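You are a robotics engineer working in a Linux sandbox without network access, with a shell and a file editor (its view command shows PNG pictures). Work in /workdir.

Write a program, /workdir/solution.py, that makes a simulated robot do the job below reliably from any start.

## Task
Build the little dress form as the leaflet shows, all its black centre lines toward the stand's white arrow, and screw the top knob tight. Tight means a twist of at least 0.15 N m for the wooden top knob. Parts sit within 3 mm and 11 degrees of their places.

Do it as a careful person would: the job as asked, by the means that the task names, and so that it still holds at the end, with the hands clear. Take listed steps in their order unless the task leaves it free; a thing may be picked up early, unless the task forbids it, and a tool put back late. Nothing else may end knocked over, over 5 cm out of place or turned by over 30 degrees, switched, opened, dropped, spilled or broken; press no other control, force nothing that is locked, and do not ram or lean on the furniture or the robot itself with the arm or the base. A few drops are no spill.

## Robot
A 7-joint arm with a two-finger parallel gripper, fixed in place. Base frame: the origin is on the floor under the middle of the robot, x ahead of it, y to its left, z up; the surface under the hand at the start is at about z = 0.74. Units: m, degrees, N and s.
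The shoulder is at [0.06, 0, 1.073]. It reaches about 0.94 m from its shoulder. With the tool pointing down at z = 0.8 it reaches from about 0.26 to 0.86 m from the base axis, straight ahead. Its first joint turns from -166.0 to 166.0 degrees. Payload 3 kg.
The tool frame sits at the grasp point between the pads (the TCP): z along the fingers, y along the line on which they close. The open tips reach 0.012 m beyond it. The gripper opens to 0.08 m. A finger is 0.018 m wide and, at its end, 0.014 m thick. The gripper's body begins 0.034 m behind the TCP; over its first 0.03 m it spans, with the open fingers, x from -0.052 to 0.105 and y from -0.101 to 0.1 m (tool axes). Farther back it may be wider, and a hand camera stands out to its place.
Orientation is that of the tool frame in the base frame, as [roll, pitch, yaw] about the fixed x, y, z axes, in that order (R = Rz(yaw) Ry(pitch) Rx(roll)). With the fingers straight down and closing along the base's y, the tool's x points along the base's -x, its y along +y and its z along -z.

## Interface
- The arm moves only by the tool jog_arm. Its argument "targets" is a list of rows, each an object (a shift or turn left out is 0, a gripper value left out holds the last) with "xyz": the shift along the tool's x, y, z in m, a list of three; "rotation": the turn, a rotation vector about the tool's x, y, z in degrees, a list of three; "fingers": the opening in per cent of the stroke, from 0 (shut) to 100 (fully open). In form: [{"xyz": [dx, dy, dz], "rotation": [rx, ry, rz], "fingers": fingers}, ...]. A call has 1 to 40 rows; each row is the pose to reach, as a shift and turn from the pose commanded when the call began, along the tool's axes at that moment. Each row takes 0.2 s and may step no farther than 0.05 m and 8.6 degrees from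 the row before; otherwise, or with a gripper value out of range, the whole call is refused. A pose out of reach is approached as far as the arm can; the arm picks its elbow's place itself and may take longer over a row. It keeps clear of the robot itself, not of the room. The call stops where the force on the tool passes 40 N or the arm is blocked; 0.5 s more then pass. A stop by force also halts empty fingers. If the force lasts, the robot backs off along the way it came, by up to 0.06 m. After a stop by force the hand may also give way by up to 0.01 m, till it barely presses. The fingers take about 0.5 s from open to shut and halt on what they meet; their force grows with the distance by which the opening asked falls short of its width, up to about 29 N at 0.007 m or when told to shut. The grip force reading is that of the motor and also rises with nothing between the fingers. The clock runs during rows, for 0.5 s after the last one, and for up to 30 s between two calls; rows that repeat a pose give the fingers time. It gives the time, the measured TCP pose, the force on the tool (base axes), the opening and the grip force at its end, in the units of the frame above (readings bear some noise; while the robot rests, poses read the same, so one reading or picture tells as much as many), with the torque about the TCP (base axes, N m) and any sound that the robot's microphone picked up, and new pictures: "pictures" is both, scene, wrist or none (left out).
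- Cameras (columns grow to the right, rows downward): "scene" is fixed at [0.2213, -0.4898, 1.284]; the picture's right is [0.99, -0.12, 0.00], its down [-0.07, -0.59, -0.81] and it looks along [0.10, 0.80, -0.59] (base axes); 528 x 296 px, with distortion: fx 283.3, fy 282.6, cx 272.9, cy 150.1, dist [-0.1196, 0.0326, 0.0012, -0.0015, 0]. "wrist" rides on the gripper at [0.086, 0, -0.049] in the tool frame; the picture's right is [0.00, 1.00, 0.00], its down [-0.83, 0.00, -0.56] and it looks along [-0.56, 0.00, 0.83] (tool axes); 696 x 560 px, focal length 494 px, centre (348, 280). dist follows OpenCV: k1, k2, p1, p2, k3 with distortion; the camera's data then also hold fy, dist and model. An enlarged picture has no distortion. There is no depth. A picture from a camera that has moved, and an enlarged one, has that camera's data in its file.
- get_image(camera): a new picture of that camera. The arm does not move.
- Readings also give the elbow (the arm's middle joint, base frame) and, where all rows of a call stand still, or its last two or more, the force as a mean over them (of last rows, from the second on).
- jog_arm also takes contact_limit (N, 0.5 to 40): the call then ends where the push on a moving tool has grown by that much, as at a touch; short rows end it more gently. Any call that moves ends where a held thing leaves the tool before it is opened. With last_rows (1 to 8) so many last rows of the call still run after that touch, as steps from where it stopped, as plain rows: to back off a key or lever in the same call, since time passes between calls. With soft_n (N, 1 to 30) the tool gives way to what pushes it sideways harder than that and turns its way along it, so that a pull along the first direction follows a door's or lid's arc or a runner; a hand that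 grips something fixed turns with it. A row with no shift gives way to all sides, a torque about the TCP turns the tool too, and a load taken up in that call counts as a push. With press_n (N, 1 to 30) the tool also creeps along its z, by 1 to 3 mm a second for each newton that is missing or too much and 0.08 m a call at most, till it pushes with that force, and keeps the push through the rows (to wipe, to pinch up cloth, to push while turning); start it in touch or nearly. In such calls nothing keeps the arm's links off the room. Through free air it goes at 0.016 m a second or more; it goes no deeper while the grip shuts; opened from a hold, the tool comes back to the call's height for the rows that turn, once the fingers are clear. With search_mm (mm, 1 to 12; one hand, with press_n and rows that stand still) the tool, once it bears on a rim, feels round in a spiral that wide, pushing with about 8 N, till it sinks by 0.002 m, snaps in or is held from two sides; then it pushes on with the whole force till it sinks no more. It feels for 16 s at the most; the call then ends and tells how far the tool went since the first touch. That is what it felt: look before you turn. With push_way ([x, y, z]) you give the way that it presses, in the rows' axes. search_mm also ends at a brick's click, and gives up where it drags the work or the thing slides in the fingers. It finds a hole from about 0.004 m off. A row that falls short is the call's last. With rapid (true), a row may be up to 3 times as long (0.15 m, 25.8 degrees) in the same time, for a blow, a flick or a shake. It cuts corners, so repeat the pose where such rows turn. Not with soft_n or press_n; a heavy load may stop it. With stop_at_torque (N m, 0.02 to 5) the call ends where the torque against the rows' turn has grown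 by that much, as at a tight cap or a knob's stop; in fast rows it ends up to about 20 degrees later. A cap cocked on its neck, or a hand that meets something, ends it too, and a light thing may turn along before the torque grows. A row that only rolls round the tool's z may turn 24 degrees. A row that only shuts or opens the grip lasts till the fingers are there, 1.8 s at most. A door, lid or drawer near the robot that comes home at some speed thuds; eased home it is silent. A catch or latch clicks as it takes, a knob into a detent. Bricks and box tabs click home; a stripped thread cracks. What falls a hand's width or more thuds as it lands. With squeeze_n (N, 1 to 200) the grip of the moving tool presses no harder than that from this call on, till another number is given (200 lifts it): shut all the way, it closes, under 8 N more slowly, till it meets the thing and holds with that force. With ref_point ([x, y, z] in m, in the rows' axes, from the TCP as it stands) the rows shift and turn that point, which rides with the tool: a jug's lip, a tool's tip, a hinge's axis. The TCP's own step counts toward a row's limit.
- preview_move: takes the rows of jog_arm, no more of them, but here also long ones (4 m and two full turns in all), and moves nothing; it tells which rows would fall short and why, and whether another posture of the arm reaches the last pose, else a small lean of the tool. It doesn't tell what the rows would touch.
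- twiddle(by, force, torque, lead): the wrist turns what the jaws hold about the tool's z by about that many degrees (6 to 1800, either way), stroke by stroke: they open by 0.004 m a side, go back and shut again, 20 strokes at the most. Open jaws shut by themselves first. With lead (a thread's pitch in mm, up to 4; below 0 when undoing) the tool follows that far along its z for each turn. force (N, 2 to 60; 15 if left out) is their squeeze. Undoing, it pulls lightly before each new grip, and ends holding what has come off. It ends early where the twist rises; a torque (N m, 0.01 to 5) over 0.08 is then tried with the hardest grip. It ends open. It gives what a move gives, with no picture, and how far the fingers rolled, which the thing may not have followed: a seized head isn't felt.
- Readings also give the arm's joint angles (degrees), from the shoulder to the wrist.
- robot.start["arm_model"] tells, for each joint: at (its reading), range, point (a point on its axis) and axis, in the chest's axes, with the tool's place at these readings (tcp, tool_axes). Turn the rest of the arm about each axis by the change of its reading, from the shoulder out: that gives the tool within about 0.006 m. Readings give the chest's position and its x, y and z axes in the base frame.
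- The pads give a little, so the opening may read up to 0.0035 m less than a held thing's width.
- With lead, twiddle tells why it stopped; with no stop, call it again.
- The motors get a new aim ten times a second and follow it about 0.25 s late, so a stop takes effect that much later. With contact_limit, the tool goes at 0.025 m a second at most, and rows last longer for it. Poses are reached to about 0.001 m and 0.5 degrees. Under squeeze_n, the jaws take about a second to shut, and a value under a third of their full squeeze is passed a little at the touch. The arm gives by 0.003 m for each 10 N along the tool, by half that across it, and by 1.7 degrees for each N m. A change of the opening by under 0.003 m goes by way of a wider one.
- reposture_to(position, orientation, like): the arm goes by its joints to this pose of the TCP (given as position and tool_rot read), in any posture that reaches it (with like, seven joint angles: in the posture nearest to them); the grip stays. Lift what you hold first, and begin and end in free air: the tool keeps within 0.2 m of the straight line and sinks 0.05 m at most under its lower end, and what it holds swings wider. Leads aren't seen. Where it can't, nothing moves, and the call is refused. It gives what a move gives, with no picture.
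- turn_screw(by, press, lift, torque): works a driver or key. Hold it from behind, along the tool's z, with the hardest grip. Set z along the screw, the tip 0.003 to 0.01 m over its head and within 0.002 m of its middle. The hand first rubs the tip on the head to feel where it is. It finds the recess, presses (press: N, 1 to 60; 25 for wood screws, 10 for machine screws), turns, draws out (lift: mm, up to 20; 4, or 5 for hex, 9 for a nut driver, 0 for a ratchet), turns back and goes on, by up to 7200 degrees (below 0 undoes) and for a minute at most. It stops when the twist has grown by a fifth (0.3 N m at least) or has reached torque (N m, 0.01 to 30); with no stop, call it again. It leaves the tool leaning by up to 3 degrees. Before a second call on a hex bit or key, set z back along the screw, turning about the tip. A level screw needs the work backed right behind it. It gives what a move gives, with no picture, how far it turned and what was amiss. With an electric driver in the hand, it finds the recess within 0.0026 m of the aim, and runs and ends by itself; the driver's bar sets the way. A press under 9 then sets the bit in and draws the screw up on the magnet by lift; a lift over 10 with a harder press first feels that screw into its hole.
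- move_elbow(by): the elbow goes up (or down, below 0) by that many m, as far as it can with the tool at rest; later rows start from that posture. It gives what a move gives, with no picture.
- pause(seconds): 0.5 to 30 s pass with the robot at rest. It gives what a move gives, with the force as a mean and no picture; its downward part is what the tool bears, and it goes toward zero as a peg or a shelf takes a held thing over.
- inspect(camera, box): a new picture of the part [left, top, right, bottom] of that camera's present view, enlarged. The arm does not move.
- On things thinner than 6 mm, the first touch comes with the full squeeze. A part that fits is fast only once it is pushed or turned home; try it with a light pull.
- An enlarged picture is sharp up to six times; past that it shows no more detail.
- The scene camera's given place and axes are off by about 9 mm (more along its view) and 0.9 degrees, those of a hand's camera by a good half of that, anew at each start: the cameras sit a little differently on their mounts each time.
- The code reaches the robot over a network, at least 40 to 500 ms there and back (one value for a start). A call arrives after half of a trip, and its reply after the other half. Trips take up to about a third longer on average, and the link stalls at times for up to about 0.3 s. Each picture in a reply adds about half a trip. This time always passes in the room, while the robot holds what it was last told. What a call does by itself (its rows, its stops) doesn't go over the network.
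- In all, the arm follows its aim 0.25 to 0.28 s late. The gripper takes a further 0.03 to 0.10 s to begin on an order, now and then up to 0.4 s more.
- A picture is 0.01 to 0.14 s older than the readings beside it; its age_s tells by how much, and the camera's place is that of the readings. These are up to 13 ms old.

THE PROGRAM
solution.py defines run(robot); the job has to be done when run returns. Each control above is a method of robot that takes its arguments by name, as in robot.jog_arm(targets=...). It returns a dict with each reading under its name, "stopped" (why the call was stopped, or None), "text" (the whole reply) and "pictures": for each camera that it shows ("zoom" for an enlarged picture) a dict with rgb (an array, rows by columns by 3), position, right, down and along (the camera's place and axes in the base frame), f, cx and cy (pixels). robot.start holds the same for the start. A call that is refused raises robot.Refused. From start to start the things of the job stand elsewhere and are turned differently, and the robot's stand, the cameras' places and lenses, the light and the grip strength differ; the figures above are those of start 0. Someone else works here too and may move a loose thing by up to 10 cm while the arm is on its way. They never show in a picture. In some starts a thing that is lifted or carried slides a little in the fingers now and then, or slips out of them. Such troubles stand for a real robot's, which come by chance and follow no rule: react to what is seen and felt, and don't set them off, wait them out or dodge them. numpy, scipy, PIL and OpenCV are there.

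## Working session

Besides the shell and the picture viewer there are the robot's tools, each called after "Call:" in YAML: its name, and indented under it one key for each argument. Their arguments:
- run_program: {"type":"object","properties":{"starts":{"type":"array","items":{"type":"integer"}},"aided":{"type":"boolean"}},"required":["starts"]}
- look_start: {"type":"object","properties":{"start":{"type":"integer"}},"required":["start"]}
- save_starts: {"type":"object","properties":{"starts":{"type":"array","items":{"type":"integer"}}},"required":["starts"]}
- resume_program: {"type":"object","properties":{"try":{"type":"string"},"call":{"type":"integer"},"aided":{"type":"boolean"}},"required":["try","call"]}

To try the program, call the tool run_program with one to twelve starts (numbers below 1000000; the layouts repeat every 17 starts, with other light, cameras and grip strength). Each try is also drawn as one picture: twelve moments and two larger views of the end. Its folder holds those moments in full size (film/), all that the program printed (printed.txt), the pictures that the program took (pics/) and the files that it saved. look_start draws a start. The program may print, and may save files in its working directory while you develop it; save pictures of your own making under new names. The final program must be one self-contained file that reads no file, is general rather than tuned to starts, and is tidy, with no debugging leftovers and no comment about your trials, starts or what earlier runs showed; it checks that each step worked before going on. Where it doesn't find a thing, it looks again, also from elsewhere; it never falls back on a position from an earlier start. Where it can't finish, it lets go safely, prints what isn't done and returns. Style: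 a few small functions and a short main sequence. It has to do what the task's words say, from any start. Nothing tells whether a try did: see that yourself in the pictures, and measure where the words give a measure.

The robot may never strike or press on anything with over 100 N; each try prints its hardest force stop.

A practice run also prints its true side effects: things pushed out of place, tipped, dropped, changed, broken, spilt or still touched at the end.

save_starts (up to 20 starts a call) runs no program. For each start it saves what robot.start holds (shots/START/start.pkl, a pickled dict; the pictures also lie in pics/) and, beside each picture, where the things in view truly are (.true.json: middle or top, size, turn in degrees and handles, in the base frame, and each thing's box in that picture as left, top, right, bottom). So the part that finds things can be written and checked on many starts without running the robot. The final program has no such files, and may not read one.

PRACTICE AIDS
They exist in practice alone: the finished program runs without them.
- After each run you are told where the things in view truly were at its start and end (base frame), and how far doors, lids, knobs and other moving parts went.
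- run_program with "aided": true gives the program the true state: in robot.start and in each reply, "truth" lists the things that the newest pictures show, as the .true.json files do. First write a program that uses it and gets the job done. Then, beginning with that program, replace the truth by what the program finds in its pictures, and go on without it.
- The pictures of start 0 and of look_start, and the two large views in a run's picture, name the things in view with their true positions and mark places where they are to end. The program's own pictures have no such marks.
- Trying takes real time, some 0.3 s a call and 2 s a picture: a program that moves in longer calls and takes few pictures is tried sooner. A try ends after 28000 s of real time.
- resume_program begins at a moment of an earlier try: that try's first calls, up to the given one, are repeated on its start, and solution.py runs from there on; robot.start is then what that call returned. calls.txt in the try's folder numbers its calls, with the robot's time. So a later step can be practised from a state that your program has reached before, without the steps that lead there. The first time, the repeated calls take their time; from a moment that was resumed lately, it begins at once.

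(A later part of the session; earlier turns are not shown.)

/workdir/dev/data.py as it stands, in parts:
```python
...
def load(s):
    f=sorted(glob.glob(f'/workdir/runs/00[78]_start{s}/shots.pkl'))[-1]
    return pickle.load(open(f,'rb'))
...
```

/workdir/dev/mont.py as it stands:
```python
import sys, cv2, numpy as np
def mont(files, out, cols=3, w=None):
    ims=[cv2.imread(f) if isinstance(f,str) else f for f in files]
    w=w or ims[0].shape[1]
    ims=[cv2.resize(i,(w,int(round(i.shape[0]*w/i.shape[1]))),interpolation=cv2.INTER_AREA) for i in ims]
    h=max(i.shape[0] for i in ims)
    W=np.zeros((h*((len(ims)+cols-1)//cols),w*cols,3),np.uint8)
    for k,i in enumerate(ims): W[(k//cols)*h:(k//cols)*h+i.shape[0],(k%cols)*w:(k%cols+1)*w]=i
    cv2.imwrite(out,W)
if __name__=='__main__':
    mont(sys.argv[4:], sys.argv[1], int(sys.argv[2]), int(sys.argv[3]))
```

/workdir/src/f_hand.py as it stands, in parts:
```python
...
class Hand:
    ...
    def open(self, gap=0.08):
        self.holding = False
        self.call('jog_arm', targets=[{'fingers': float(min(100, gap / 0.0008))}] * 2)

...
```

```bash
cd /workdir && cat src/e_reach.py src/f_hand.py dev/core.py dev/data.py
```

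```text
# ---------------------------------------------------------------- where the arm can go

UPPER_ARM, FOREARM, LONGEST_SPAN = 0.3266, 0.3928, 0.712
TRAVEL_Z, ROOM = 1.075, 5 * MM
HAND_BOXES = MM * np.array([
    [[-22, -102, -100], [22, 102, -34]], [[-54, -33, -100], [0, 33, -44]], [[-38, -100, -115], [0, 40, -85]],
    [[70, -18, -90], [111, 18, -48]], [[0, -15, -110], [100, 15, -74]], [[0, -30, -160], [90, 30, -107]]])
HAND_CORNERS = np.array([corner for box in HAND_BOXES for corner in itertools.product(*box.T)])


def finger_boxes(gap):
    boxes = MM * np.array([[[-9, 0, -12], [9, 16, 12]], [[-11, 0, -34], [11, 27, -12]]]) + [0, gap / 2, 0]
    return np.vstack([boxes, np.sort(boxes * [1, -1, 1], axis=1)])


def hand_pose(position, heading, lean=0):
    """Fingers down and the camera looking along `heading`; a lean swings the fingertips that way too."""
    return frame(position, [0, 0, heading]) @ frame(turn=[0, 180 - lean, 0])


def heading_of(pose):
    return bearing(pose[:3, 1]) - 90


def polar(pose):
    """Distance and bearing from the arm's first joint."""
    offset = pose[:2, 3] - ARM_ROOT[:2]
    return np.linalg.norm(offset), bearing(offset)


class Posture:
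    """The arm, elbow up, with the tool at a pose."""

    def __init__(self, pose):
        along = pose[:3, 2]
        knuckle = pose[:3, 3] - 0.207 * along
        forearm = toward(polar(pose)[1])
        for _ in range(4):
            side = unit(np.cross(forearm, along))
            back = np.cross(side, along)
            wrist = knuckle + 0.088 * back
            self.span = np.linalg.norm(wrist - ARM_ROOT)
            out = unit(wrist - ARM_ROOT)
            ahead = min((UPPER_ARM ** 2 - FOREARM ** 2 + self.span ** 2) / (2 * self.span), UPPER_ARM)
            elbow = ARM_ROOT + ahead * out + np.sqrt(UPPER_ARM ** 2 - ahead ** 2) * unit(UP - out[2] * out)
            line = unit(wrist - elbow)
            forearm = unit(line - 0.215 * unit(UP - line[2] * line))
        self.last_joint = wrap(-bearing(back @ pose[:3, :3]), -225)
        self.in_reach = 0.25 < self.span < LONGEST_SPAN and back @ out < 0 and forearm @ along < 0.96
        self.possible = self.in_reach and -200 < self.last_joint < 110
        self.capsules = [(knuckle + 0.09 * along, knuckle - 0.04 * along, 0.047), (knuckle, wrist, 0.057), (wrist, elbow, 0.06),
                         (wrist + 0.075 * side, wrist + 0.07 * side - 0.18 * forearm, 0.056)]


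def within_reach(pose):
    """The pose, drawn toward the robot as far as the arm's length calls for."""
    while Posture(pose).span > LONGEST_SPAN - 4 * MM and polar(pose)[0] > 0.4:
        pose = frame(-5 * MM * toward(polar(pose)[1])) @ pose
    return pose


def box_distances(boxes, points):
    outside = np.maximum(boxes[:, :1] - points, points - boxes[:, 1:]).clip(0)
    return np.sqrt(np.einsum('bpk,bpk->bp', outside, outside).min(initial=1))


def clearance(pose, gap, cloud):
    """How far hand and arm stay from the points and the table; the fingers may come nearer by ROOM."""
    posture = Posture(pose)
    if not posture.possible:
        return -1.0
    near = apply(inverse(pose), cloud[np.abs(cloud - pose[:3, 3]).max(1) < 0.19])
    room = [box_distances(HAND_BOXES, near), apply(pose, HAND_CORNERS)[:, 2].min() - TABLE_Z,
            (box_distances(finger_boxes(gap), near) or -ROOM) + ROOM]
    high = cloud[cloud[:, 2] > pose[2, 3]]
    for start, end, radius in posture.capsules:
        share = ((high - start) @ (end - start) / np.sum((end - start) ** 2)).clip(0, 1)
        room.append(np.linalg.norm(high - start - share[:, None] * (end - start), axis=1).min(initial=1) - radius)
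    return min(room)


def between(start, goal, spin=None):
    """Poses one row apart up to the goal: in a straight line, or with a spin in an arc around the robot."""
    turn = turn_of(inverse(start) @ frame(turn=[0, 0, -(spin or 0)]) @ goal)
    (r0, a0), (r1, a1) = polar(start), polar(goal)
    length = np.linalg.norm(goal[:3, 3] - start[:3, 3])
    count = int(max(length / 0.033, (np.linalg.norm(turn) + abs(spin or 0)) / 7.5)) + 1
    poses = []
    for share in np.arange(1, count + 1) / count:
        pose = frame(turn=[0, 0, share * (spin or 0)]) @ start @ frame(turn=share * turn)
        pose[:3, 3] = start[:3, 3] + share * (goal[:3, 3] - start[:3, 3])
        if spin is not None:
            pose[:2, 3] = (ARM_ROOT + (r0 + share * (r1 - r0)) * toward(a0 + share * wrap(a1 - a0)))[:2]
        poses.append(pose)
    return poses


def at_height(pose, z):
    return raised(pose, z - pose[2, 3])


def way_up(pose, height=TRAVEL_Z):
    """Poses from this one to the travel height: straight up as far as the arm reaches, then inward too."""
    height = max(height, pose[2, 3])
    straight = [p for z in np.linspace(pose[2, 3], height, 12) if Posture(p := at_height(pose, z)).span < LONGEST_SPAN - 2 * MM]
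    return [*straight[-1:], within_reach(at_height(pose, height))]


# ---------------------------------------------------------------- moving the hand and taking pictures

def camera_pose(picture):
    axes = np.column_stack([picture['right'], picture['down'], picture['along']])
    return frame(picture['position'], Rotation.from_matrix(axes).as_rotvec(degrees=True))


class Hand:
    """The robot's tool and its camera, whose true place on its mount is `mount` off the given one."""

    def __init__(self, robot):
        self.robot, self.reading = robot, robot.start
        self.mount, self.holding = np.eye(4), False
        self.camera = inverse(self.pose) @ camera_pose(robot.start['pictures']['wrist'])

    @property
    def pose(self):
        turn = Rotation.from_euler('xyz', self.reading['tool_rot'], degrees=True)
        return frame(self.reading['position'], turn.as_rotvec(degrees=True))

    @property
    def gap(self):
        return self.reading['finger_gap']

    def call(self, control, **arguments):
        try:
            self.reading = getattr(self.robot, control)(**arguments)
        except self.robot.Refused as refusal:
            raise Setback(f'a move was refused: {refusal}') from None
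        if self.holding and self.gap < 4 * MM:
            self.holding = False
            raise Setback('it slipped out of the fingers')
        return self.reading['stopped']

    def follow(self, poses, **options):
        """Goes through the poses; tells why it stopped, if it did."""
        for first in range(0, len(poses), 20):
            steps = [inverse(self.pose) @ pose for pose in poses[first:first + 20]]
            rows = [{'xyz': step[:3, 3].tolist(), 'rotation': turn_of(step).tolist()} for step in steps]
            if stopped := self.call('jog_arm', targets=rows, **options):
                return stopped
        return None

    def move(self, *goals, spin=None):
        """Moves through free air."""
        poses = [self.pose]
        for goal in goals:
            poses += between(poses[-1], goal, spin)
        stopped = self.follow(poses[1:] if spin is None else [*map(within_reach, poses[1:-1]), poses[-1]])
        if np.linalg.norm(self.pose[:3, 3] - goals[-1][:3, 3]) > 8 * MM:
            raise Setback(f'the hand did not get through: {stopped}')

    def settle(self, goal):
        """Moves, and corrects what the move left over."""
        for _ in range(4):
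            self.move(goal)
            miss = inverse(self.pose) @ goal
            if np.linalg.norm(miss[:3, 3]) < 0.45 * MM and np.linalg.norm(turn_of(miss)) < 0.5:
                return

    def lower(self, depth, force):
        """Goes straight down till it feels that force; returns how much of the way is left."""
        goal = raised(self.pose, -depth)
        self.follow(between(self.pose, goal), contact_limit=force)
        return self.pose[2, 3] - goal[2, 3]

    def rise(self, height=TRAVEL_Z):
        if self.pose[2, 3] < height - 5 * MM:
            self.move(*way_up(self.pose, height))

    def travel(self, goal):
        """Goes to a pose above everything, turning the way that the last joint allows."""
        self.rise()
        rough = wrap(polar(goal)[1] - polar(self.pose)[1]) + self.reading['joint angles'][6] - Posture(goal).last_joint
        self.move(goal, spin=rough + wrap(heading_of(goal) - heading_of(self.pose) - rough))

    def open(self, gap=0.08):
        self.holding = False
        self.call('jog_arm', targets=[{'fingers': float(min(100, gap / 0.0008))}] * 2)

    def grip(self, width):
        self.call('jog_arm', targets=[{'fingers': 0}])
        if not width - 5 * MM < self.gap < width + 3 * MM:
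            found = self.gap
            self.open(max(width, found) + 0.016)
            raise Setback(f'the fingers closed to {found / MM:.0f} mm, not {width / MM:.0f}')
        self.holding = True

    def look(self):
        """A view from the hand camera, once the arm has come to rest."""
        self.call('jog_arm', targets=[{}] * 3, pictures='wrist')
        picture = self.reading['pictures']['wrist']
        view = View(tones(picture['rgb']), np.ones(picture['rgb'].shape[:2], np.uint8), camera_pose(picture) @ self.mount,
                    picture['f'], np.array([picture['cx'], picture['cy']]) - 0.5)
        slack = np.array([[-1], [1]]) * (6 * MM if np.array_equal(self.mount, np.eye(4)) else 1.5 * MM)
        for box in finger_boxes(self.gap) + slack:
            corners = apply(self.pose, list(itertools.product(*box.T)))
            cv2.fillConvexPoly(view.seen, cv2.convexHull(view.pixels(corners).astype(np.int32)), 0)
        return view
import os; os.environ['OMP_NUM_THREADS']=os.environ['OPENBLAS_NUM_THREADS']='1'
import sys, glob, time; sys.path.insert(0,'/workdir/dev')
_m=sys.modules['__main__']
for _f in sorted(glob.glob('/workdir/src/*.py')): exec(compile(open(_f).read(),_f,'exec'),_m.__dict__)
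cv2.setNumThreads(1)
from data import load, pickle, packed
from mont import mont
from multiprocessing import Pool
def mkview(pic, mount=np.eye(4), blind=True):
    g=np.eye(4); g[:3,:3]=Rotation.from_matrix(np.column_stack([pic['right'],pic['down'],pic['along']])).as_matrix(); g[:3,3]=pic['position']
    v=View(tones(pic['rgb']),np.ones(pic['rgb'].shape[:2],np.uint8),g@mount,pic['f'],np.array([pic['cx'],pic['cy']])-.5); v.rgb=pic['rgb']; v.given=g
    if blind and pic['f']<500: v.seen[420:,:190]=0; v.seen[420:,500:]=0
    return v
def rect(v,T,half,res):
    x,y=np.meshgrid(np.arange(-half[0],half[0],res)+res/2,-(np.arange(-half[1],half[1],res)+res/2))
    return cv2.remap(v.rgb,v.pixels(apply(T,np.stack([x,y,0*x],-1))).astype('f4'),None,cv2.INTER_CUBIC)
def grid(im,n):
    im=np.clip(im*(230/np.percentile(im,98)),0,255).astype('u1')[:,:,::-1].copy(); H,W=im.shape[:2]
    for k in range(W//2%n,W,n): im[::4,k]=(255,255,255) if k!=W//2 else (0,0,255)
    for k in range(H//2%n,H,n): im[k,::4]=(255,255,255) if k!=H//2 else (0,0,255)
    return im
def overlay(v,things,size=None,crop=True,up=2,around=()):
    im=np.clip(v.rgb*(230/np.percentile(v.rgb,98)),0,255).astype('u1')[:,:,::-1]; im=cv2.resize(im,None,fx=up,fy=up,interpolation=cv2.INTER_CUBIC); P=[]
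    im[cv2.resize(v.seen,None,fx=up,fy=up)==0]//=2
    for t in things:
        w=View(None,np.ones((560*up,696*up),'u1'),v.camera,v.focal*up,(v.centre+.5)*up-.5)
        d,h=draw([t]+[o for o in [*things,*around] if o is not t],w,1); s,n=outline(cv2.GaussianBlur(d,(0,0),.7),np.isfinite(h))
        if len(s): im[s[::2,1],s[::2,0]]=(255,0,255); P.append(s)
    if crop and P:
        P=np.vstack(P); c=(P.min(0)+P.max(0))//2; r=int(np.ptp(P,axis=0).max()*.55)+10
        im=cv2.getRectSubPix(im,(2*r,2*r),(float(c[0]),float(c[1])))
    return cv2.resize(im,(size,size),interpolation=cv2.INTER_AREA if im.shape[0]>size else cv2.INTER_CUBIC) if size else im
NAMES={'hip section':'hip','waist section':'waist','rib section':'rib','chest section':'chest','shoulder section':'shoulder','neck section':'neck','wooden top knob':'knob','form stand':'stand','brass seat ring':'brass ring','steel neck ring':'steel ring','ring rest':'ring rest','arm rest':'arm rest'}
def true_pose(t):
    return upright(t['centre'],t['foot_top_z'][0],t['yaw']-(0 if 'rest' in t['name'] else 90))
def chart(T):
    im=np.dstack([T.covered*200,T.bare*120+T.inside*50,T.covered*200]).astype('u1')
    for p,r in T.blobs(): cv2.circle(im,(int((p[0]+.6)/CELL),int((p[1]+.7)/CELL)),int(r/CELL),(0,255,255))
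    return im[::-1][:400,40:].copy()
import pickle, glob, json, numpy as np, cv2
def load(s):
    f=sorted(glob.glob(f'/workdir/runs/00[78]_start{s}/shots.pkl'))[-1]
    return pickle.load(open(f,'rb'))
def ortho(pic, z=0.74, box=(-0.35,1.15,-0.35,1.15), res=0.003):
    x,y=np.meshgrid(np.arange(box[0],box[1],res),np.arange(box[3],box[2],-res))
    d=np.stack([x,y,np.full_like(x,z)],-1)-pic['position']; w=d@pic['along']
    w=np.where(w>0.01,w,1e-9)
    u=pic['cx']+pic['f']*(d@pic['right'])/w; v=pic['cy']+pic['f']*(d@pic['down'])/w
    H,W=pic['rgb'].shape[:2]
    return cv2.remap(pic['rgb'],u.astype('f4'),v.astype('f4'),cv2.INTER_LINEAR),(u>0)&(u<W-1)&(v>0)&(v<H-1),np.hypot(u-W/2,(v-H/2)*.3)+1e3*((v>430)&(abs(u-348)>150))
def packed(f):
    return [(t,{**p,'rgb':cv2.imdecode(p['rgb'],1)},tr) for t,p,tr in pickle.load(open(f,'rb'))]
```

```bash
cd /workdir && cat dev/m7.py dev/m5.py dev/m8.py; cat dev/exp6.py; cat dev/aidlib.py; cat dev/mont.py; cat lay.py; ls shots/0 shots/0/pics; cat shots/0/pics/*scene.true.json | head -60
```

```text
exec(open('dev/core.py').read())
R=pickle.load(open('dev/cal.pkl','rb'))
SH=dict(SHAPES); SH['ring rest']=SHAPES['ring rest'].carrying([(SHAPES['brass ring'],frame([-.032,0,.008])),(SHAPES['steel ring'],frame([.0375,0,.008]))])
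SH['arm rest']=SHAPES['arm rest'].carrying([(SHAPES['arm'],frame(turn=[0,0,a])@frame([.017,0,.16],[0,3,0])) for a in(0,180)])
FAC={'knob':(),'neck':(0,90,180,270),'stand':(0,),'arm rest':(0,90)}
def one(s):
    sh,T=load(s); V=[mkview(o['pictures']['wrist'],nudge(R[s][0])) for _,o in sh]; V=V[:3]+V[4:7]
    t=time.time(); C=Table(V); B=C.blobs(); o=[]
    for k,n in NAMES.items():
        if 'ring' in n[5:]: continue
        c=candidates(SH[n],FAC.get(n,(0,180)),B,V,4 if n in('hip','waist','rib','chest') else 3); P=true_pose(T[k])
        good=[t for t in c if distance(t.pose,P)<.004]; bad=[t.agreement for t in c if distance(t.pose,P)>=.004]
        y=wrap(bearing(good[0].pose[:,0])-bearing(P[:,0])) if good and n!='knob' else 0
        if n=='arm rest': y=(y+90)%180-90
        o.append(f"{n[:4]} {100*max([t.agreement for t in good]+[0]):.0f}/{100*max(bad+[0]):.0f}"+(f' Y{y:.0f}' if abs(y)>3 else ''))
    print(s,round(time.time()-t),' '.join(o),flush=True)
with Pool(2) as p: p.map(one,range(17,34))
exec(open('dev/core.py').read())
R=pickle.load(open('dev/cal.pkl','rb')); ims=[]; acc={}
for s in range(17,34):
    sh,T=load(s); x,P=R[s]; V=[mkview(o['pictures']['wrist'],nudged(np.eye(4),x)) for _,o in sh]
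    for v in V: v.seen[420:,:190]=0; v.seen[420:,500:]=0
    h=np.concatenate([cv2.GaussianBlur(v.image,(0,0),1.2)[::4,::4].reshape(-1,3) for v in V[:3]]); c=np.median(h[h[:,1]<np.percentile(h[:,1],15)+.05],0)
    t=true_pose(T['ring rest']); k=0
    for v in V:
        if v.shows(apply(t,SHAPES['ring rest'].points)).all() and k<3: ims.append(rect(v,raised(t,.014),(.07,.03),.0005)[:,:,::-1].copy()); k+=1
    ims+=[ims[-1]*0]*(3-k)
    P['ring rest']=t; P['arm rest']=true_pose(T['arm rest'])
    for n,p in P.items():
        for v in V:
            if not v.shows(apply(p,SHAPES[n].points)).all(): continue
            w=v.window(apply(p,SHAPES[n].points),1e-4,8); d,hh=draw(SHAPES[n],p,w)
            gy,gx=np.gradient(cv2.GaussianBlur(d,(0,0),.7),axis=(0,1)); flat=(gx**2+gy**2).sum(2)<.04**2
            bg=np.median(w.image[hh<=-1],0); key=np.round(d*[3,4,4]).astype(int)
            for u in np.unique(key[flat&(hh>-1)],axis=0):
                m=flat&(hh>-1)&(key==u).all(2)
                if m.sum()>3: acc.setdefault((n,tuple(u.tolist())),[]).append(np.r_[d[m].mean(0)-tones(CLOTH),np.median(w.image[m],0)-[bg[0],c[1],c[2]],m.sum()])
for k,a in sorted(acc.items()):
    a=np.array(a)
    if len(a)>15: print(k[0],len(a),int(a[:,6].mean()),'model',a[:,:3].mean(0).round(2),'real',np.median(a[:,3:6],0).round(2),'sd',a[:,3:6].std(0).round(2))
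mont(ims,'m.png',6)
exec(open('dev/core.py').read())
for p,rot,j,e in [([0.4248, 0.1054, 1.0375],[180,0,180],15.6,[-0.0083, -0.0165, 1.3906]),([0.7393, 0.1946, 0.9444],[-179.9, 14.8, 130.9],77.4,[0.2834, 0.086, 1.2958]),([0.3523, 0.2264, 0.9999],[179.6, 1.0, -163.6],14,[-0.0199, -0.007, 1.3942])]:
    T=frame(p,Rotation.from_euler('xyz',rot,degrees=True).as_rotvec(degrees=True)); P=Posture(T)
    print(round(P.last_joint,1),j,P.capsules[2][1].round(3),e,P.span,P.possible,heading_of(T))
print(hand_pose([0,0,0],0,15).round(2)); print({k:len(s.cloud) for k,s in SHAPES.items()})
ims=[cv2.resize(cv2.imread(f'shots/{s}/pics/000_scene.png')[:200,100:420],None,fx=3,fy=3,interpolation=cv2.INTER_CUBIC) for s in (1,8)]
mont(ims,'m.png',2)
def run(robot):
    a = Arm(robot); shots = []
    def shot(tag, zooms=()):
        a.call('jog_arm', targets=[{}] * 4)
        o = robot.get_image(camera='wrist'); shots.append((tag, {**o['pictures']['wrist'], 'reading': a.last}, o['truth']))
        print(tag, [(t['centre'], t['yaw'], t['tilt']) for t in o['truth'] if 'padded' in t['name']])
        for P, w in zooms: shots.append((tag + 'z', zoom_at(robot, o['pictures']['wrist'], P, w), o['truth']))
    A = np.array([.7113, .2256]); h = -48.8; d = np.array([np.cos(np.radians(h)), np.sin(np.radians(h))]); e = np.array([-d[1], d[0]])
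    c = A + .0415 * d; R = down(h, 15)
    travel(a, c, h, fingers=60); a.move([*c, .96], R); settle(a, np.array([*c, .96]), R); shot('pre')
    a.move([*c, .895], R, contact_limit=5); settle(a, np.array([*c, .895]), R); shot('at')
    print(fmt(a.call('jog_arm', targets=[dict(fingers=0)]))); shot('grip'); P = a.p.copy()
    print(fmt(a.move(P + [0, 0, .05], R, step=.01))); shot('lift', [(a.p - [*(.025 * d), .006], 300)])
    print(a.call('pause', seconds=3)['text'])
    sc = robot.get_image(camera='scene')['pictures']['scene']; save('held', zoom_at(robot, sc, a.p + [0, 0, -.02], 90, 'scene'))
    for off, yaw in (((0, 0), 0), ((.001, 0), 0), ((0, .002), 0), ((-.002, .002), 0), ((0, 0), 6), ((0.001, 0.001), 11)):
        Q = Rot.from_euler('z', yaw, degrees=True).as_matrix(); peg = np.array([*(A + .017 * d), 0])
        p = peg + Q @ (P - peg) + [*(off[0] * d + off[1] * e), 0]
        a.move(p + [0, 0, .028], Q @ R); settle(a, p + [0, 0, .028], Q @ R)
        o = a.move(p + [0, 0, -.002], Q @ R, contact_limit=3); print(off, yaw, 'down', round(o['position'][2] - P[2], 4), o['contact_force'], bool(o['stopped']))
        if o['position'][2] - P[2] > .003:
            o = a.call('jog_arm', targets=[{}] * 3, press_n=4, search_mm=4, push_way=list(a.R.T @ [0, 0, -1])); print('  search', np.round((o['position'] - P) * 1000, 1), o['contact_force'], o['stopped'])
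        shot('in'); a.move(a.p + [0, 0, .03], step=.01)
    a.move(P + [0, 0, .028], R); settle(a, P + [0, 0, .028], R); a.move(P, R, contact_limit=3)
    a.call('jog_arm', targets=[dict(fingers=60)] * 4); a.move(a.p + [0, 0, .06]); shot('after')
    pickle.dump([(t, {**p, 'rgb': cv2.imencode('.png', p['rgb'])[1]}, tr) for t, p, tr in shots], open('shots.pkl', 'wb'))
def wrap(a): return (a + 180) % 360 - 180
def j7ok(xy, head):
    j7 = wrap(np.degrees(np.arctan2(xy[1], xy[0] - 0.06)) - head)
    if j7 > 115: j7 -= 360
    return j7 if j7 > -205 else None
def fmt(o): return f"t={o['t']} p={o['position']} rot={o['tool_rot']} F={o['contact_force']} M={o['moment']} gap={o['finger_gap']} g={o['grasp_force']} stop={o['stopped']}"
def travel(a, p, head, z=1.06, fingers=None):
    """joint-7-aware travel"""
    if a.p[2] < z - 0.002: a.move([a.p[0], a.p[1], z])
    p0, R0 = a.p, a.R
    j_now = a.last['joint angles']
    h0 = np.degrees(np.arctan2(-R0[1, 0], -R0[0, 0]))
    az0 = np.degrees(np.arctan2(p0[1], p0[0] - 0.06)); az1 = np.degrees(np.arctan2(p[1], p[0] - 0.06))
    dh = (az1 - j7ok(p, head)) - (az0 - j_now[6]); dh = dh + wrap(head - h0 - dh)
    n = int(max(1, np.ceil(abs(dh) / 8), np.ceil(np.linalg.norm(np.array([p[0], p[1], z]) - p0) / 0.04)))
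    k = int(np.ceil(abs(dh) / 150)) or 1
    for i in range(k):
        f = (i + 1) / k
        a.move(p0 + f * (np.array([p[0], p[1], z]) - p0), down(h0 + dh * f), fingers=fingers)
def settle(a, p, R):
    for i in range(3):
        e = np.linalg.norm(a.p - p)
        if e < 0.0003: break
        a.move(p, R)
    print('   settle', i, np.round((a.p - p) * 1000, 1))
import sys, cv2, numpy as np
def mont(files, out, cols=3, w=None):
    ims=[cv2.imread(f) if isinstance(f,str) else f for f in files]
    w=w or ims[0].shape[1]
    ims=[cv2.resize(i,(w,int(round(i.shape[0]*w/i.shape[1]))),interpolation=cv2.INTER_AREA) for i in ims]
    h=max(i.shape[0] for i in ims)
    W=np.zeros((h*((len(ims)+cols-1)//cols),w*cols,3),np.uint8)
    for k,i in enumerate(ims): W[(k//cols)*h:(k//cols)*h+i.shape[0],(k%cols)*w:(k%cols+1)*w]=i
    cv2.imwrite(out,W)
if __name__=='__main__':
    mont(sys.argv[4:], sys.argv[1], int(sys.argv[2]), int(sys.argv[3]))
import pickle, json, numpy as np, cv2
W=np.full((3*520,4*480,3),255,np.uint8)
allnames=set()
for i in range(17):
    s=pickle.load(open(f'shots/{i}/start.pkl','rb'))
    th=json.load(open(f'shots/{i}/pics/000_scene.true.json'))['things']
    th2=json.load(open(f'shots/{i}/pics/000_wrist.true.json'))['things']
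    print(i,len(th),len(th2),[ (t['name'][:5],t['centre'][:2],t['yaw']) for t in th])
    for t in th: allnames.add((t['name'],tuple(t['size'])))
for a in sorted(allnames): print(a)
shots/0:
pics
start.pkl

shots/0/pics:
000_scene.json
000_scene.png
000_scene.true.json
000_wrist.json
000_wrist.png
000_wrist.true.json
{"time_s": 0.0, "things": [{"name": "form stand", "centre": [0.352, 0.226, 0.864], "size": [0.132, 0.132, 0.249], "yaw": 20.0, "tilt": 0, "foot_top_z": [0.74, 0.989], "box": [275, 80, 316, 167]}, {"name": "brass seat ring", "centre": [0.578, 0.187, 0.751], "size": [0.045, 0.045, 0.006], "yaw": 129.0, "tilt": 0, "foot_top_z": [0.748, 0.754], "box": [360, 147, 375, 157]}, {"name": "hip section", "centre": [0.341, 0.42, 0.758], "size": [0.092, 0.056, 0.036], "yaw": -126.0, "tilt": 0, "foot_top_z": [0.74, 0.776], "box": [273, 110, 292, 130]}, {"name": "waist section", "centre": [0.496, 0.074, 0.756], "size": [0.084, 0.051, 0.032], "yaw": 51.0, "tilt": 0, "foot_top_z": [0.74, 0.772], "box": [343, 164, 366, 191]}, {"name": "rib section", "centre": [0.197, 0.374, 0.754], "size": [0.089, 0.055, 0.028], "yaw": -42.0, "tilt": 0, "foot_top_z": [0.74, 0.768], "box": [233, 121, 255, 138]}, {"name": "chest section", "centre": [0.674, -0.053, 0.756], "size": [0.098, 0.058, 0.032], "yaw": -64.0, "tilt": 0, "foot_top_z": [0.74, 0.772], "box": [419, 185, 459, 220]}, {"name": "shoulder section", "centre": [0.495, 0.336, 0.755], "size": [0.11, 0.054, 0.03], "yaw": 92.0, "tilt": 0, "foot_top_z": [0.74, 0.77], "box": [321, 119, 338, 140]}, {"name": "neck section", "centre": [0.437, 0.451, 0.75], "size": [0.035, 0.032, 0.02], "yaw": -36.0, "tilt": 0, "foot_top_z": [0.74, 0.76], "box": [301, 111, 311, 120]}, {"name": "steel neck ring", "centre": [0.623, 0.133, 0.751], "size": [0.03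, 0.03, 0.006], "yaw": 129.0, "tilt": 0, "foot_top_z": [0.748, 0.754], "box": [383, 157, 393, 165]}, {"name": "padded arm", "centre": [0.732, 0.202, 0.835], "size": [0.044, 0.024, 0.142], "yaw": -48.0, "tilt": 3, "foot_top_z": [0.764, 0.907], "box": [410, 101, 430, 144]}, {"name": "padded arm", "centre": [0.691, 0.248, 0.835], "size": [0.044, 0.024, 0.142], "yaw": 132.0, "tilt": 3, "foot_top_z": [0.764, 0.907], "box": [388, 95, 409, 136]}, {"name": "wooden top knob", "centre": [0.205, 0.529, 0.755], "size": [0.027, 0.027, 0.031], "yaw": 86.0, "tilt": 0, "foot_top_z": [0.74, 0.771], "box": [241, 105, 249, 114]}, {"name": "ring rest", "centre": [0.599, 0.162, 0.744], "size": [0.125, 0.044, 0.008], "yaw": -51.0, "tilt": 0, "foot_top_z": [0.74, 0.748], "box": [355, 148, 398, 171]}, {"name": "arm rest", "centre": [0.711, 0.225, 0.82], "size": [0.07, 0.07, 0.16], "yaw": -48.0, "tilt": 0, "foot_top_z": [0.74, 0.9], "box": [386, 99, 421, 153]}]}
```

View /workdir/start0/pics/000_scene.png

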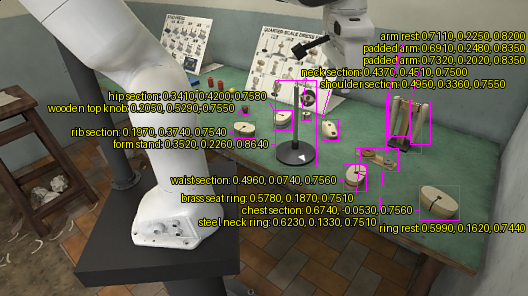

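View /workdir/leaf.png

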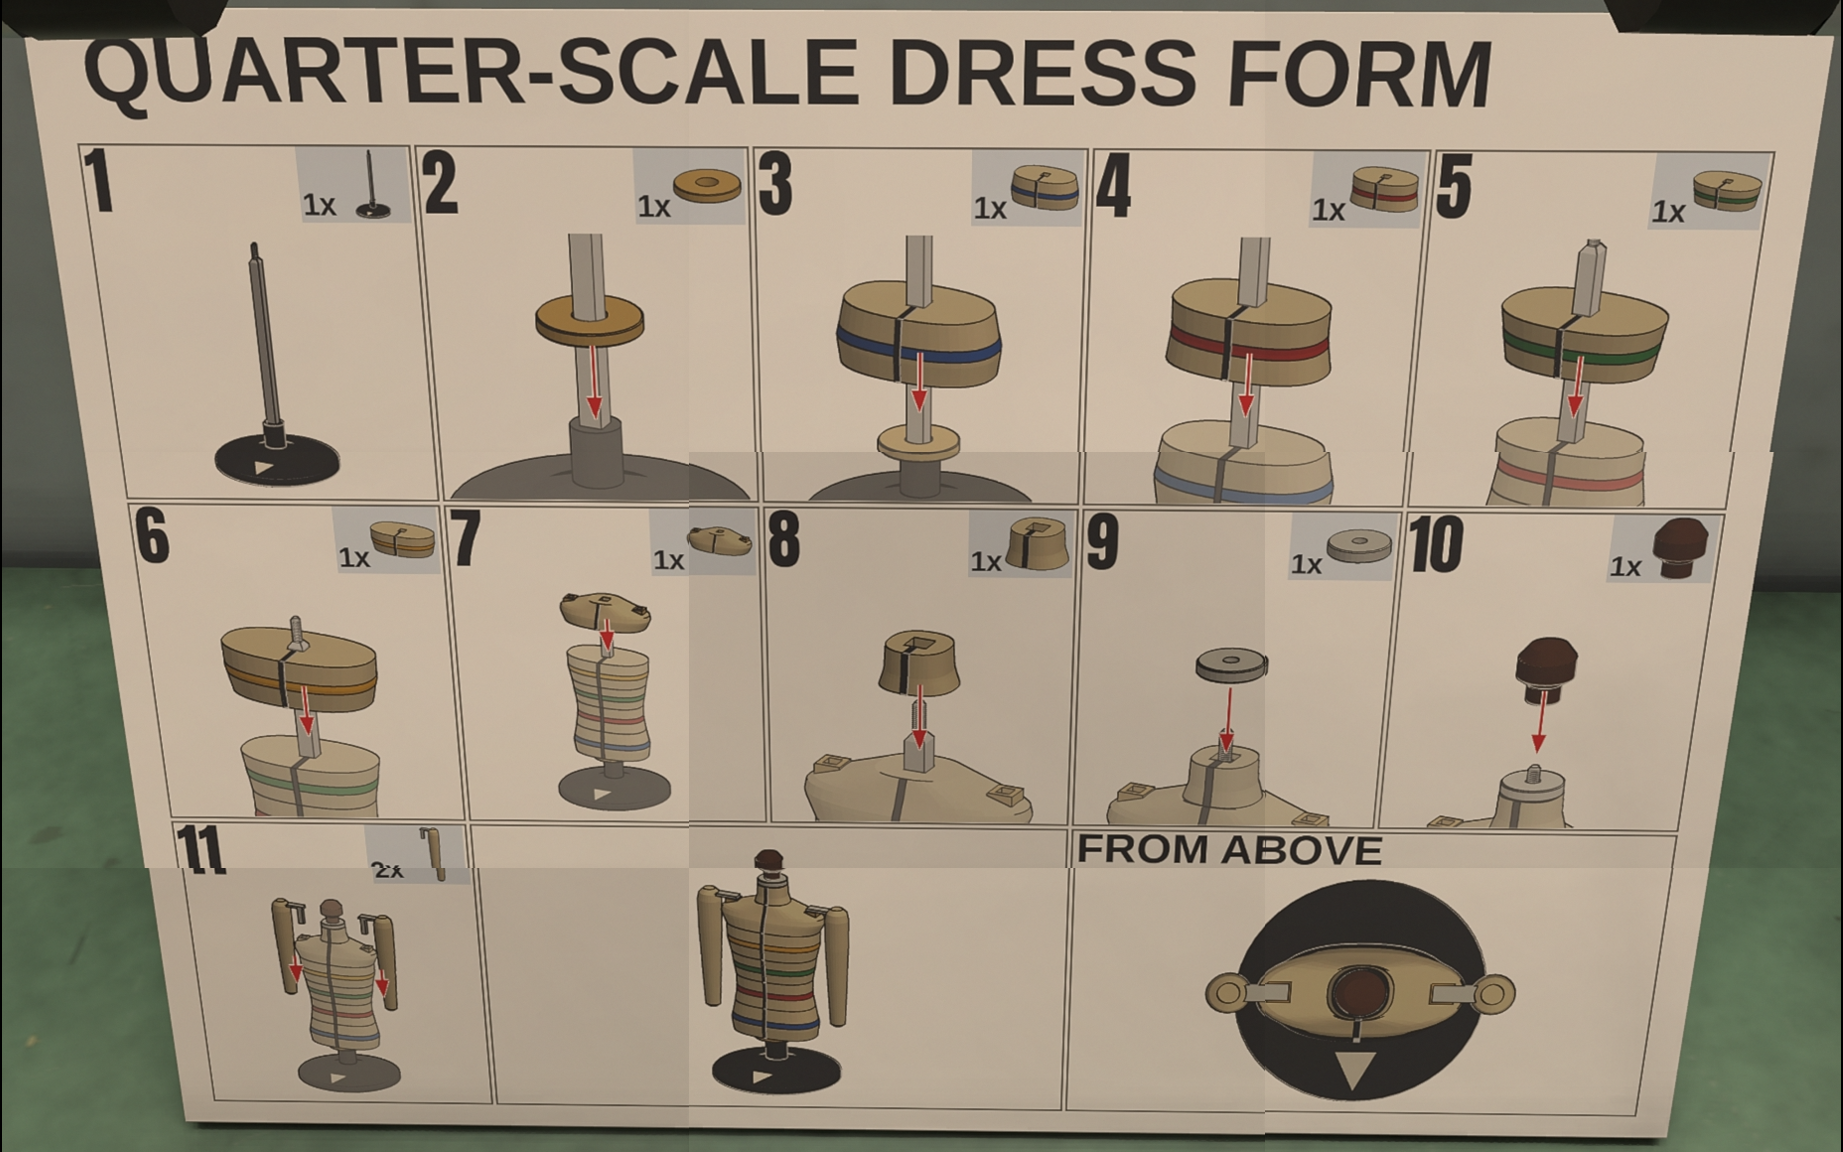

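View /workdir/m_scene.png

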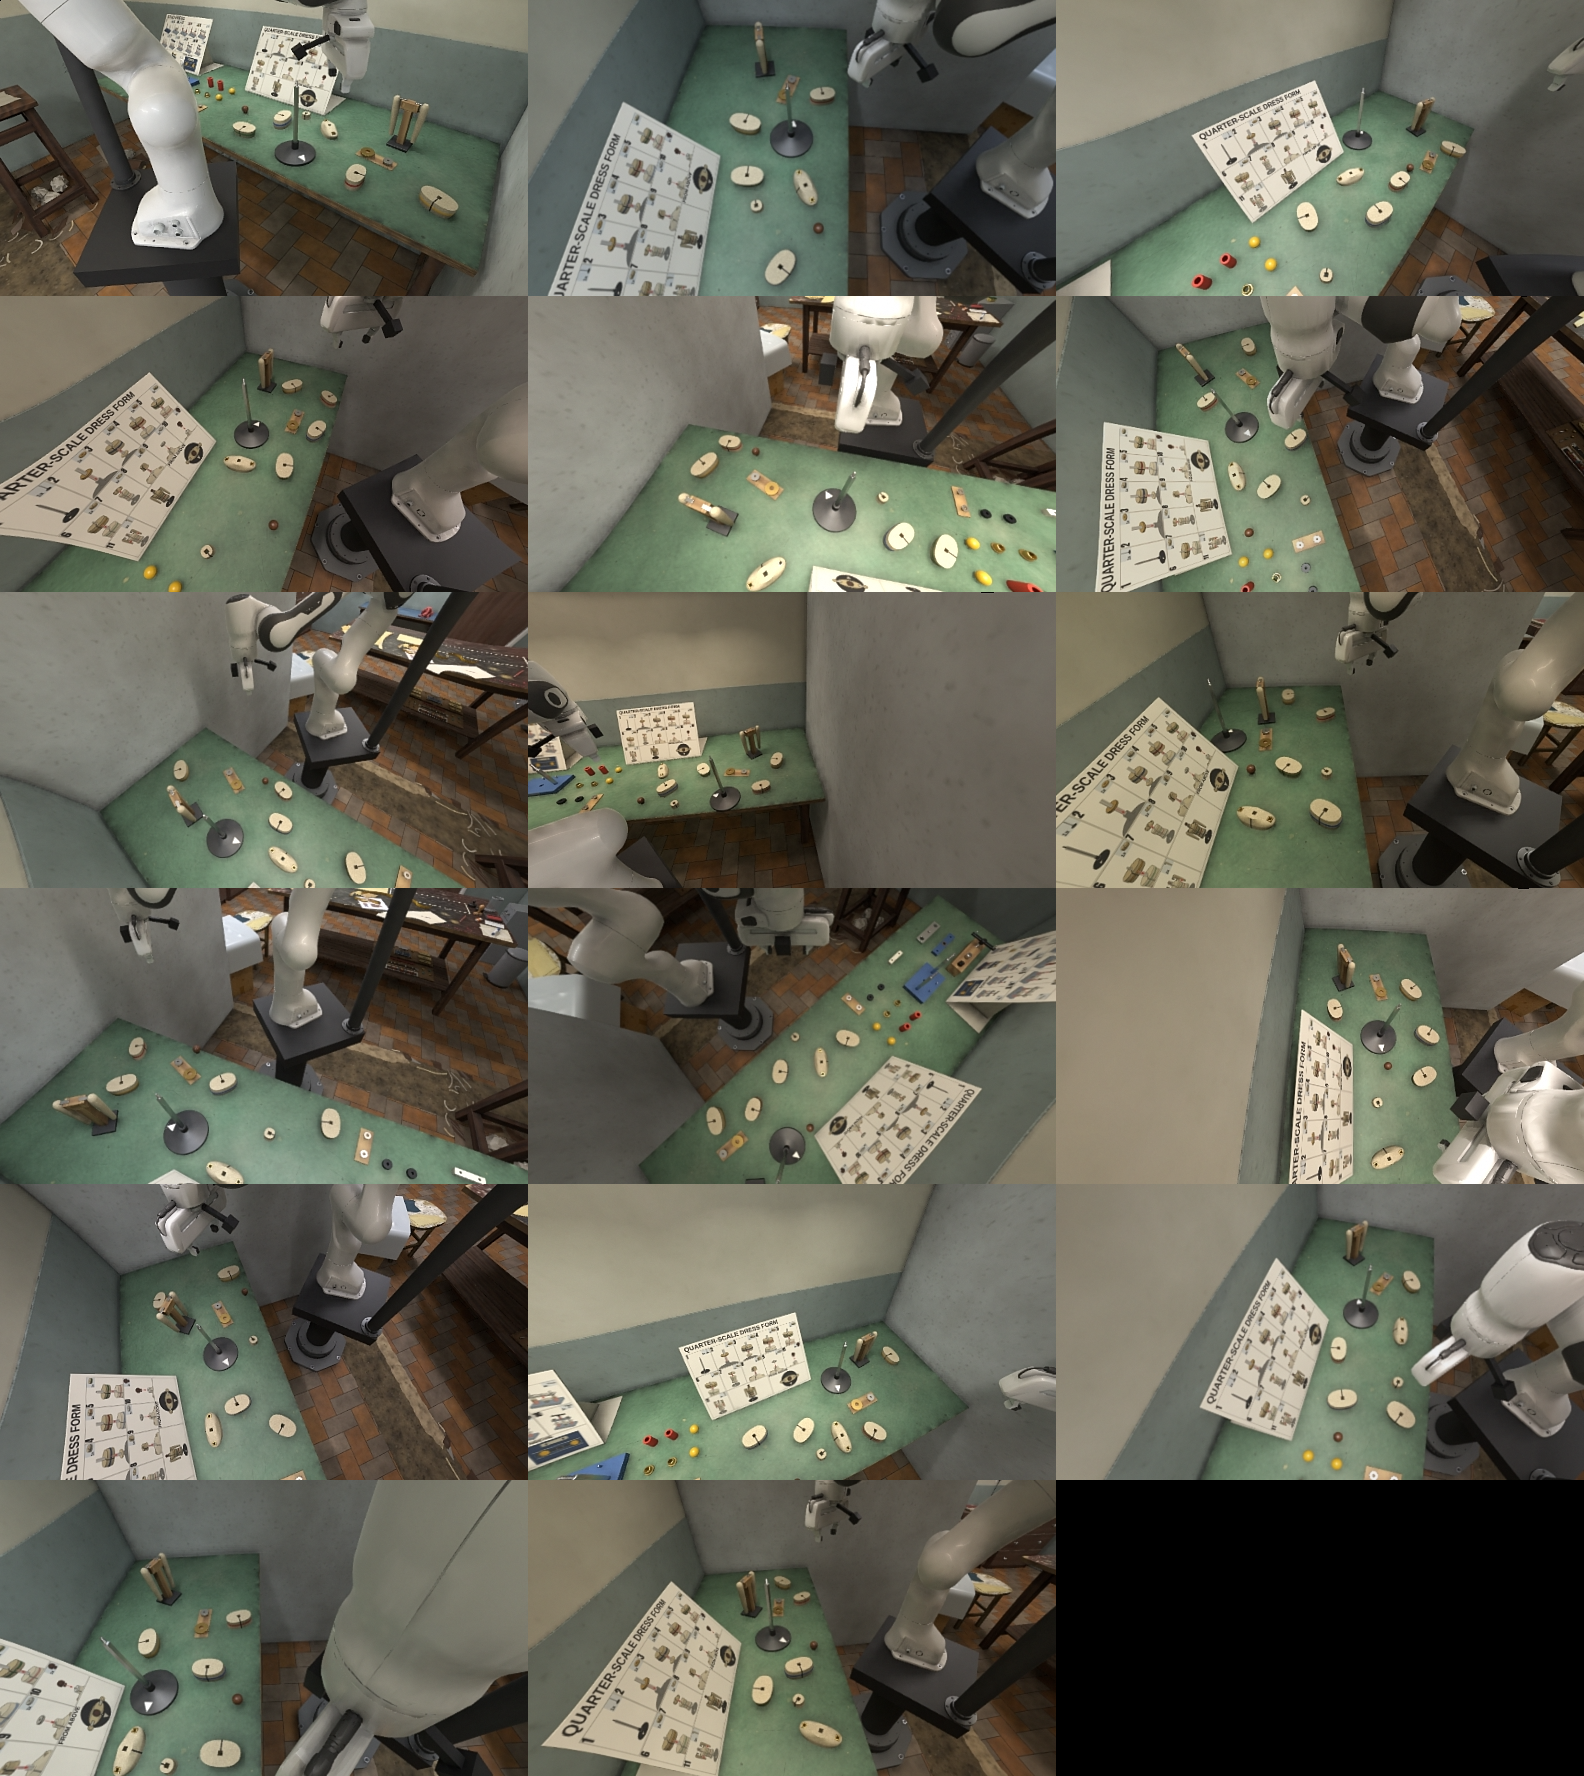

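```bash
cd /workdir && python3 - <<'E'
import pickle,numpy as np
for s in range(17):
    o=pickle.load(open(f'shots/{s}/start.pkl','rb'))
    p=np.array(o['position']); print(s,o['position'],o['tool_rot'],round(np.degrees(np.arctan2(p[1],p[0]-.06))),o['chest position'],o['joint angles'][6],o['pictures']['wrist']['f'])
print(o.keys())
E
ls runs/011_start0 runs/011_start0/pics | head -40; cat runs/011_start0/pics/$(ls runs/011_start0/pics | grep json | head -1); head -5 runs/011_start0/calls.txt
```

```text
0 [0.4248, 0.1054, 1.0375] [180.0, 0.0, 180.0] 16 [0.0, -0.0001, 1.073] 15.6 494.3
1 [0.4229, 0.2379, 1.0224] [-180.0, 0.0, -180.0] 33 [-0.0, 0.0002, 1.073] 33.2 494.3
2 [0.4809, -0.0213, 1.0853] [-180.0, 0.0, 180.0] -3 [-0.0002, 0.0001, 1.073] -2.6 494.3
3 [0.4142, 0.1301, 1.0763] [180.0, 0.0, 180.0] 20 [0.0002, -0.0, 1.073] 19.4 494.3
4 [0.1935, 0.3808, 1.0741] [180.0, 0.0, 179.9] 71 [0.0, 0.0002, 1.073] 70.3 494.3
5 [0.1903, 0.4426, 1.0898] [180.0, 0.0, -180.0] 74 [-0.0001, -0.0001, 1.0728] 73.6 494.3
6 [0.4065, 0.0297, 1.0566] [-180.0, 0.0, 180.0] 5 [-0.0, -0.0002, 1.0732] 4.8 494.3
7 [0.1975, 0.3611, 1.0638] [-180.0, 0.0, -180.0] 69 [0.0001, 0.0001, 1.073] 68.6 494.3
8 [0.4568, 0.0828, 1.0143] [180.0, 0.0, 180.0] 12 [0.0001, 0.0001, 1.073] 11.4 494.3
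9 [0.4953, -0.0934, 1.0783] [-180.0, 0.0, 180.0] -12 [-0.0, -0.0002, 1.073] -11.6 494.3
10 [0.0839, 0.4444, 1.0432] [180.0, 0.0, 180.0] 87 [0.0002, -0.0001, 1.0728] 81.6 494.3
11 [0.2364, 0.5034, 1.0959] [180.0, 0.0, 180.0] 71 [-0.0001, -0.0002, 1.0731] 70.6 494.3
12 [0.3927, 0.3289, 1.0951] [-180.0, 0.0, -180.0] 45 [-0.0001, -0.0001, 1.0729] 44.3 494.3
13 [0.3932, 0.0734, 1.0639] [180.0, 0.0, -180.0] 12 [0.0, 0.0001, 1.0731] 14.3 494.3
14 [0.2505, 0.3617, 1.0457] [-180.0, 0.0, 180.0] 62 [0.0001, 0.0, 1.0729] 61.9 494.3
15 [0.0288, 0.3851, 1.0415] [-180.0, 0.0, 180.0] 95 [0.0001, -0.0001, 1.0731] 81.7 494.3
16 [0.4116, 0.0286, 1.0619] [-180.0, 0.0, -180.0] 5 [-0.0, -0.0, 1.0729] 4.5 494.3
dict_keys(['stopped', 'text', 't', 'position', 'tool_rot', 'contact_force', 'moment', 'finger_gap', 'grasp_force', 'joint angles', 'elbow', 'chest position', 'chest axes', 'pictures', 'arm_model'])
runs/011_start0:
calls.txt
film
film.png
held.png
pics
printed.txt
shots.pkl
solution.py

runs/011_start0/pics:
000_scene.json
000_scene.png
000_wrist.json
000_wrist.png
009_wrist.json
009_wrist.png
017_wrist.json
017_wrist.png
021_wrist.json
021_wrist.png
025_wrist.json
025_wrist.png
026_zoom.json
026_zoom.png
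029_scene.json
029_scene.png
030_zoom.json
030_zoom.png
037_wrist.json
037_wrist.png
047_wrist.json
047_wrist.png
058_wrist.json
058_wrist.png
069_wrist.json
069_wrist.png
080_wrist.json
080_wrist.png
091_wrist.json
{"position": [0.2213, -0.4898, 1.284], "right": [0.9924, -0.1234, 0.0], "down": [-0.0731, -0.5882, -0.8054], "along": [0.0994, 0.7992, -0.5928], "f": 283.3, "cx": 272.9, "cy": 150.1, "fy": 282.6, "dist": [-0.1196, 0.0326, 0.0012, -0.0015, 0], "model": "radial", "age_s": 0.105}1 0.9 s jog_arm
2 3.6 s jog_arm
3 5.1 s jog_arm
4 6.2 s jog_arm
5 7.3 s jog_arm
```

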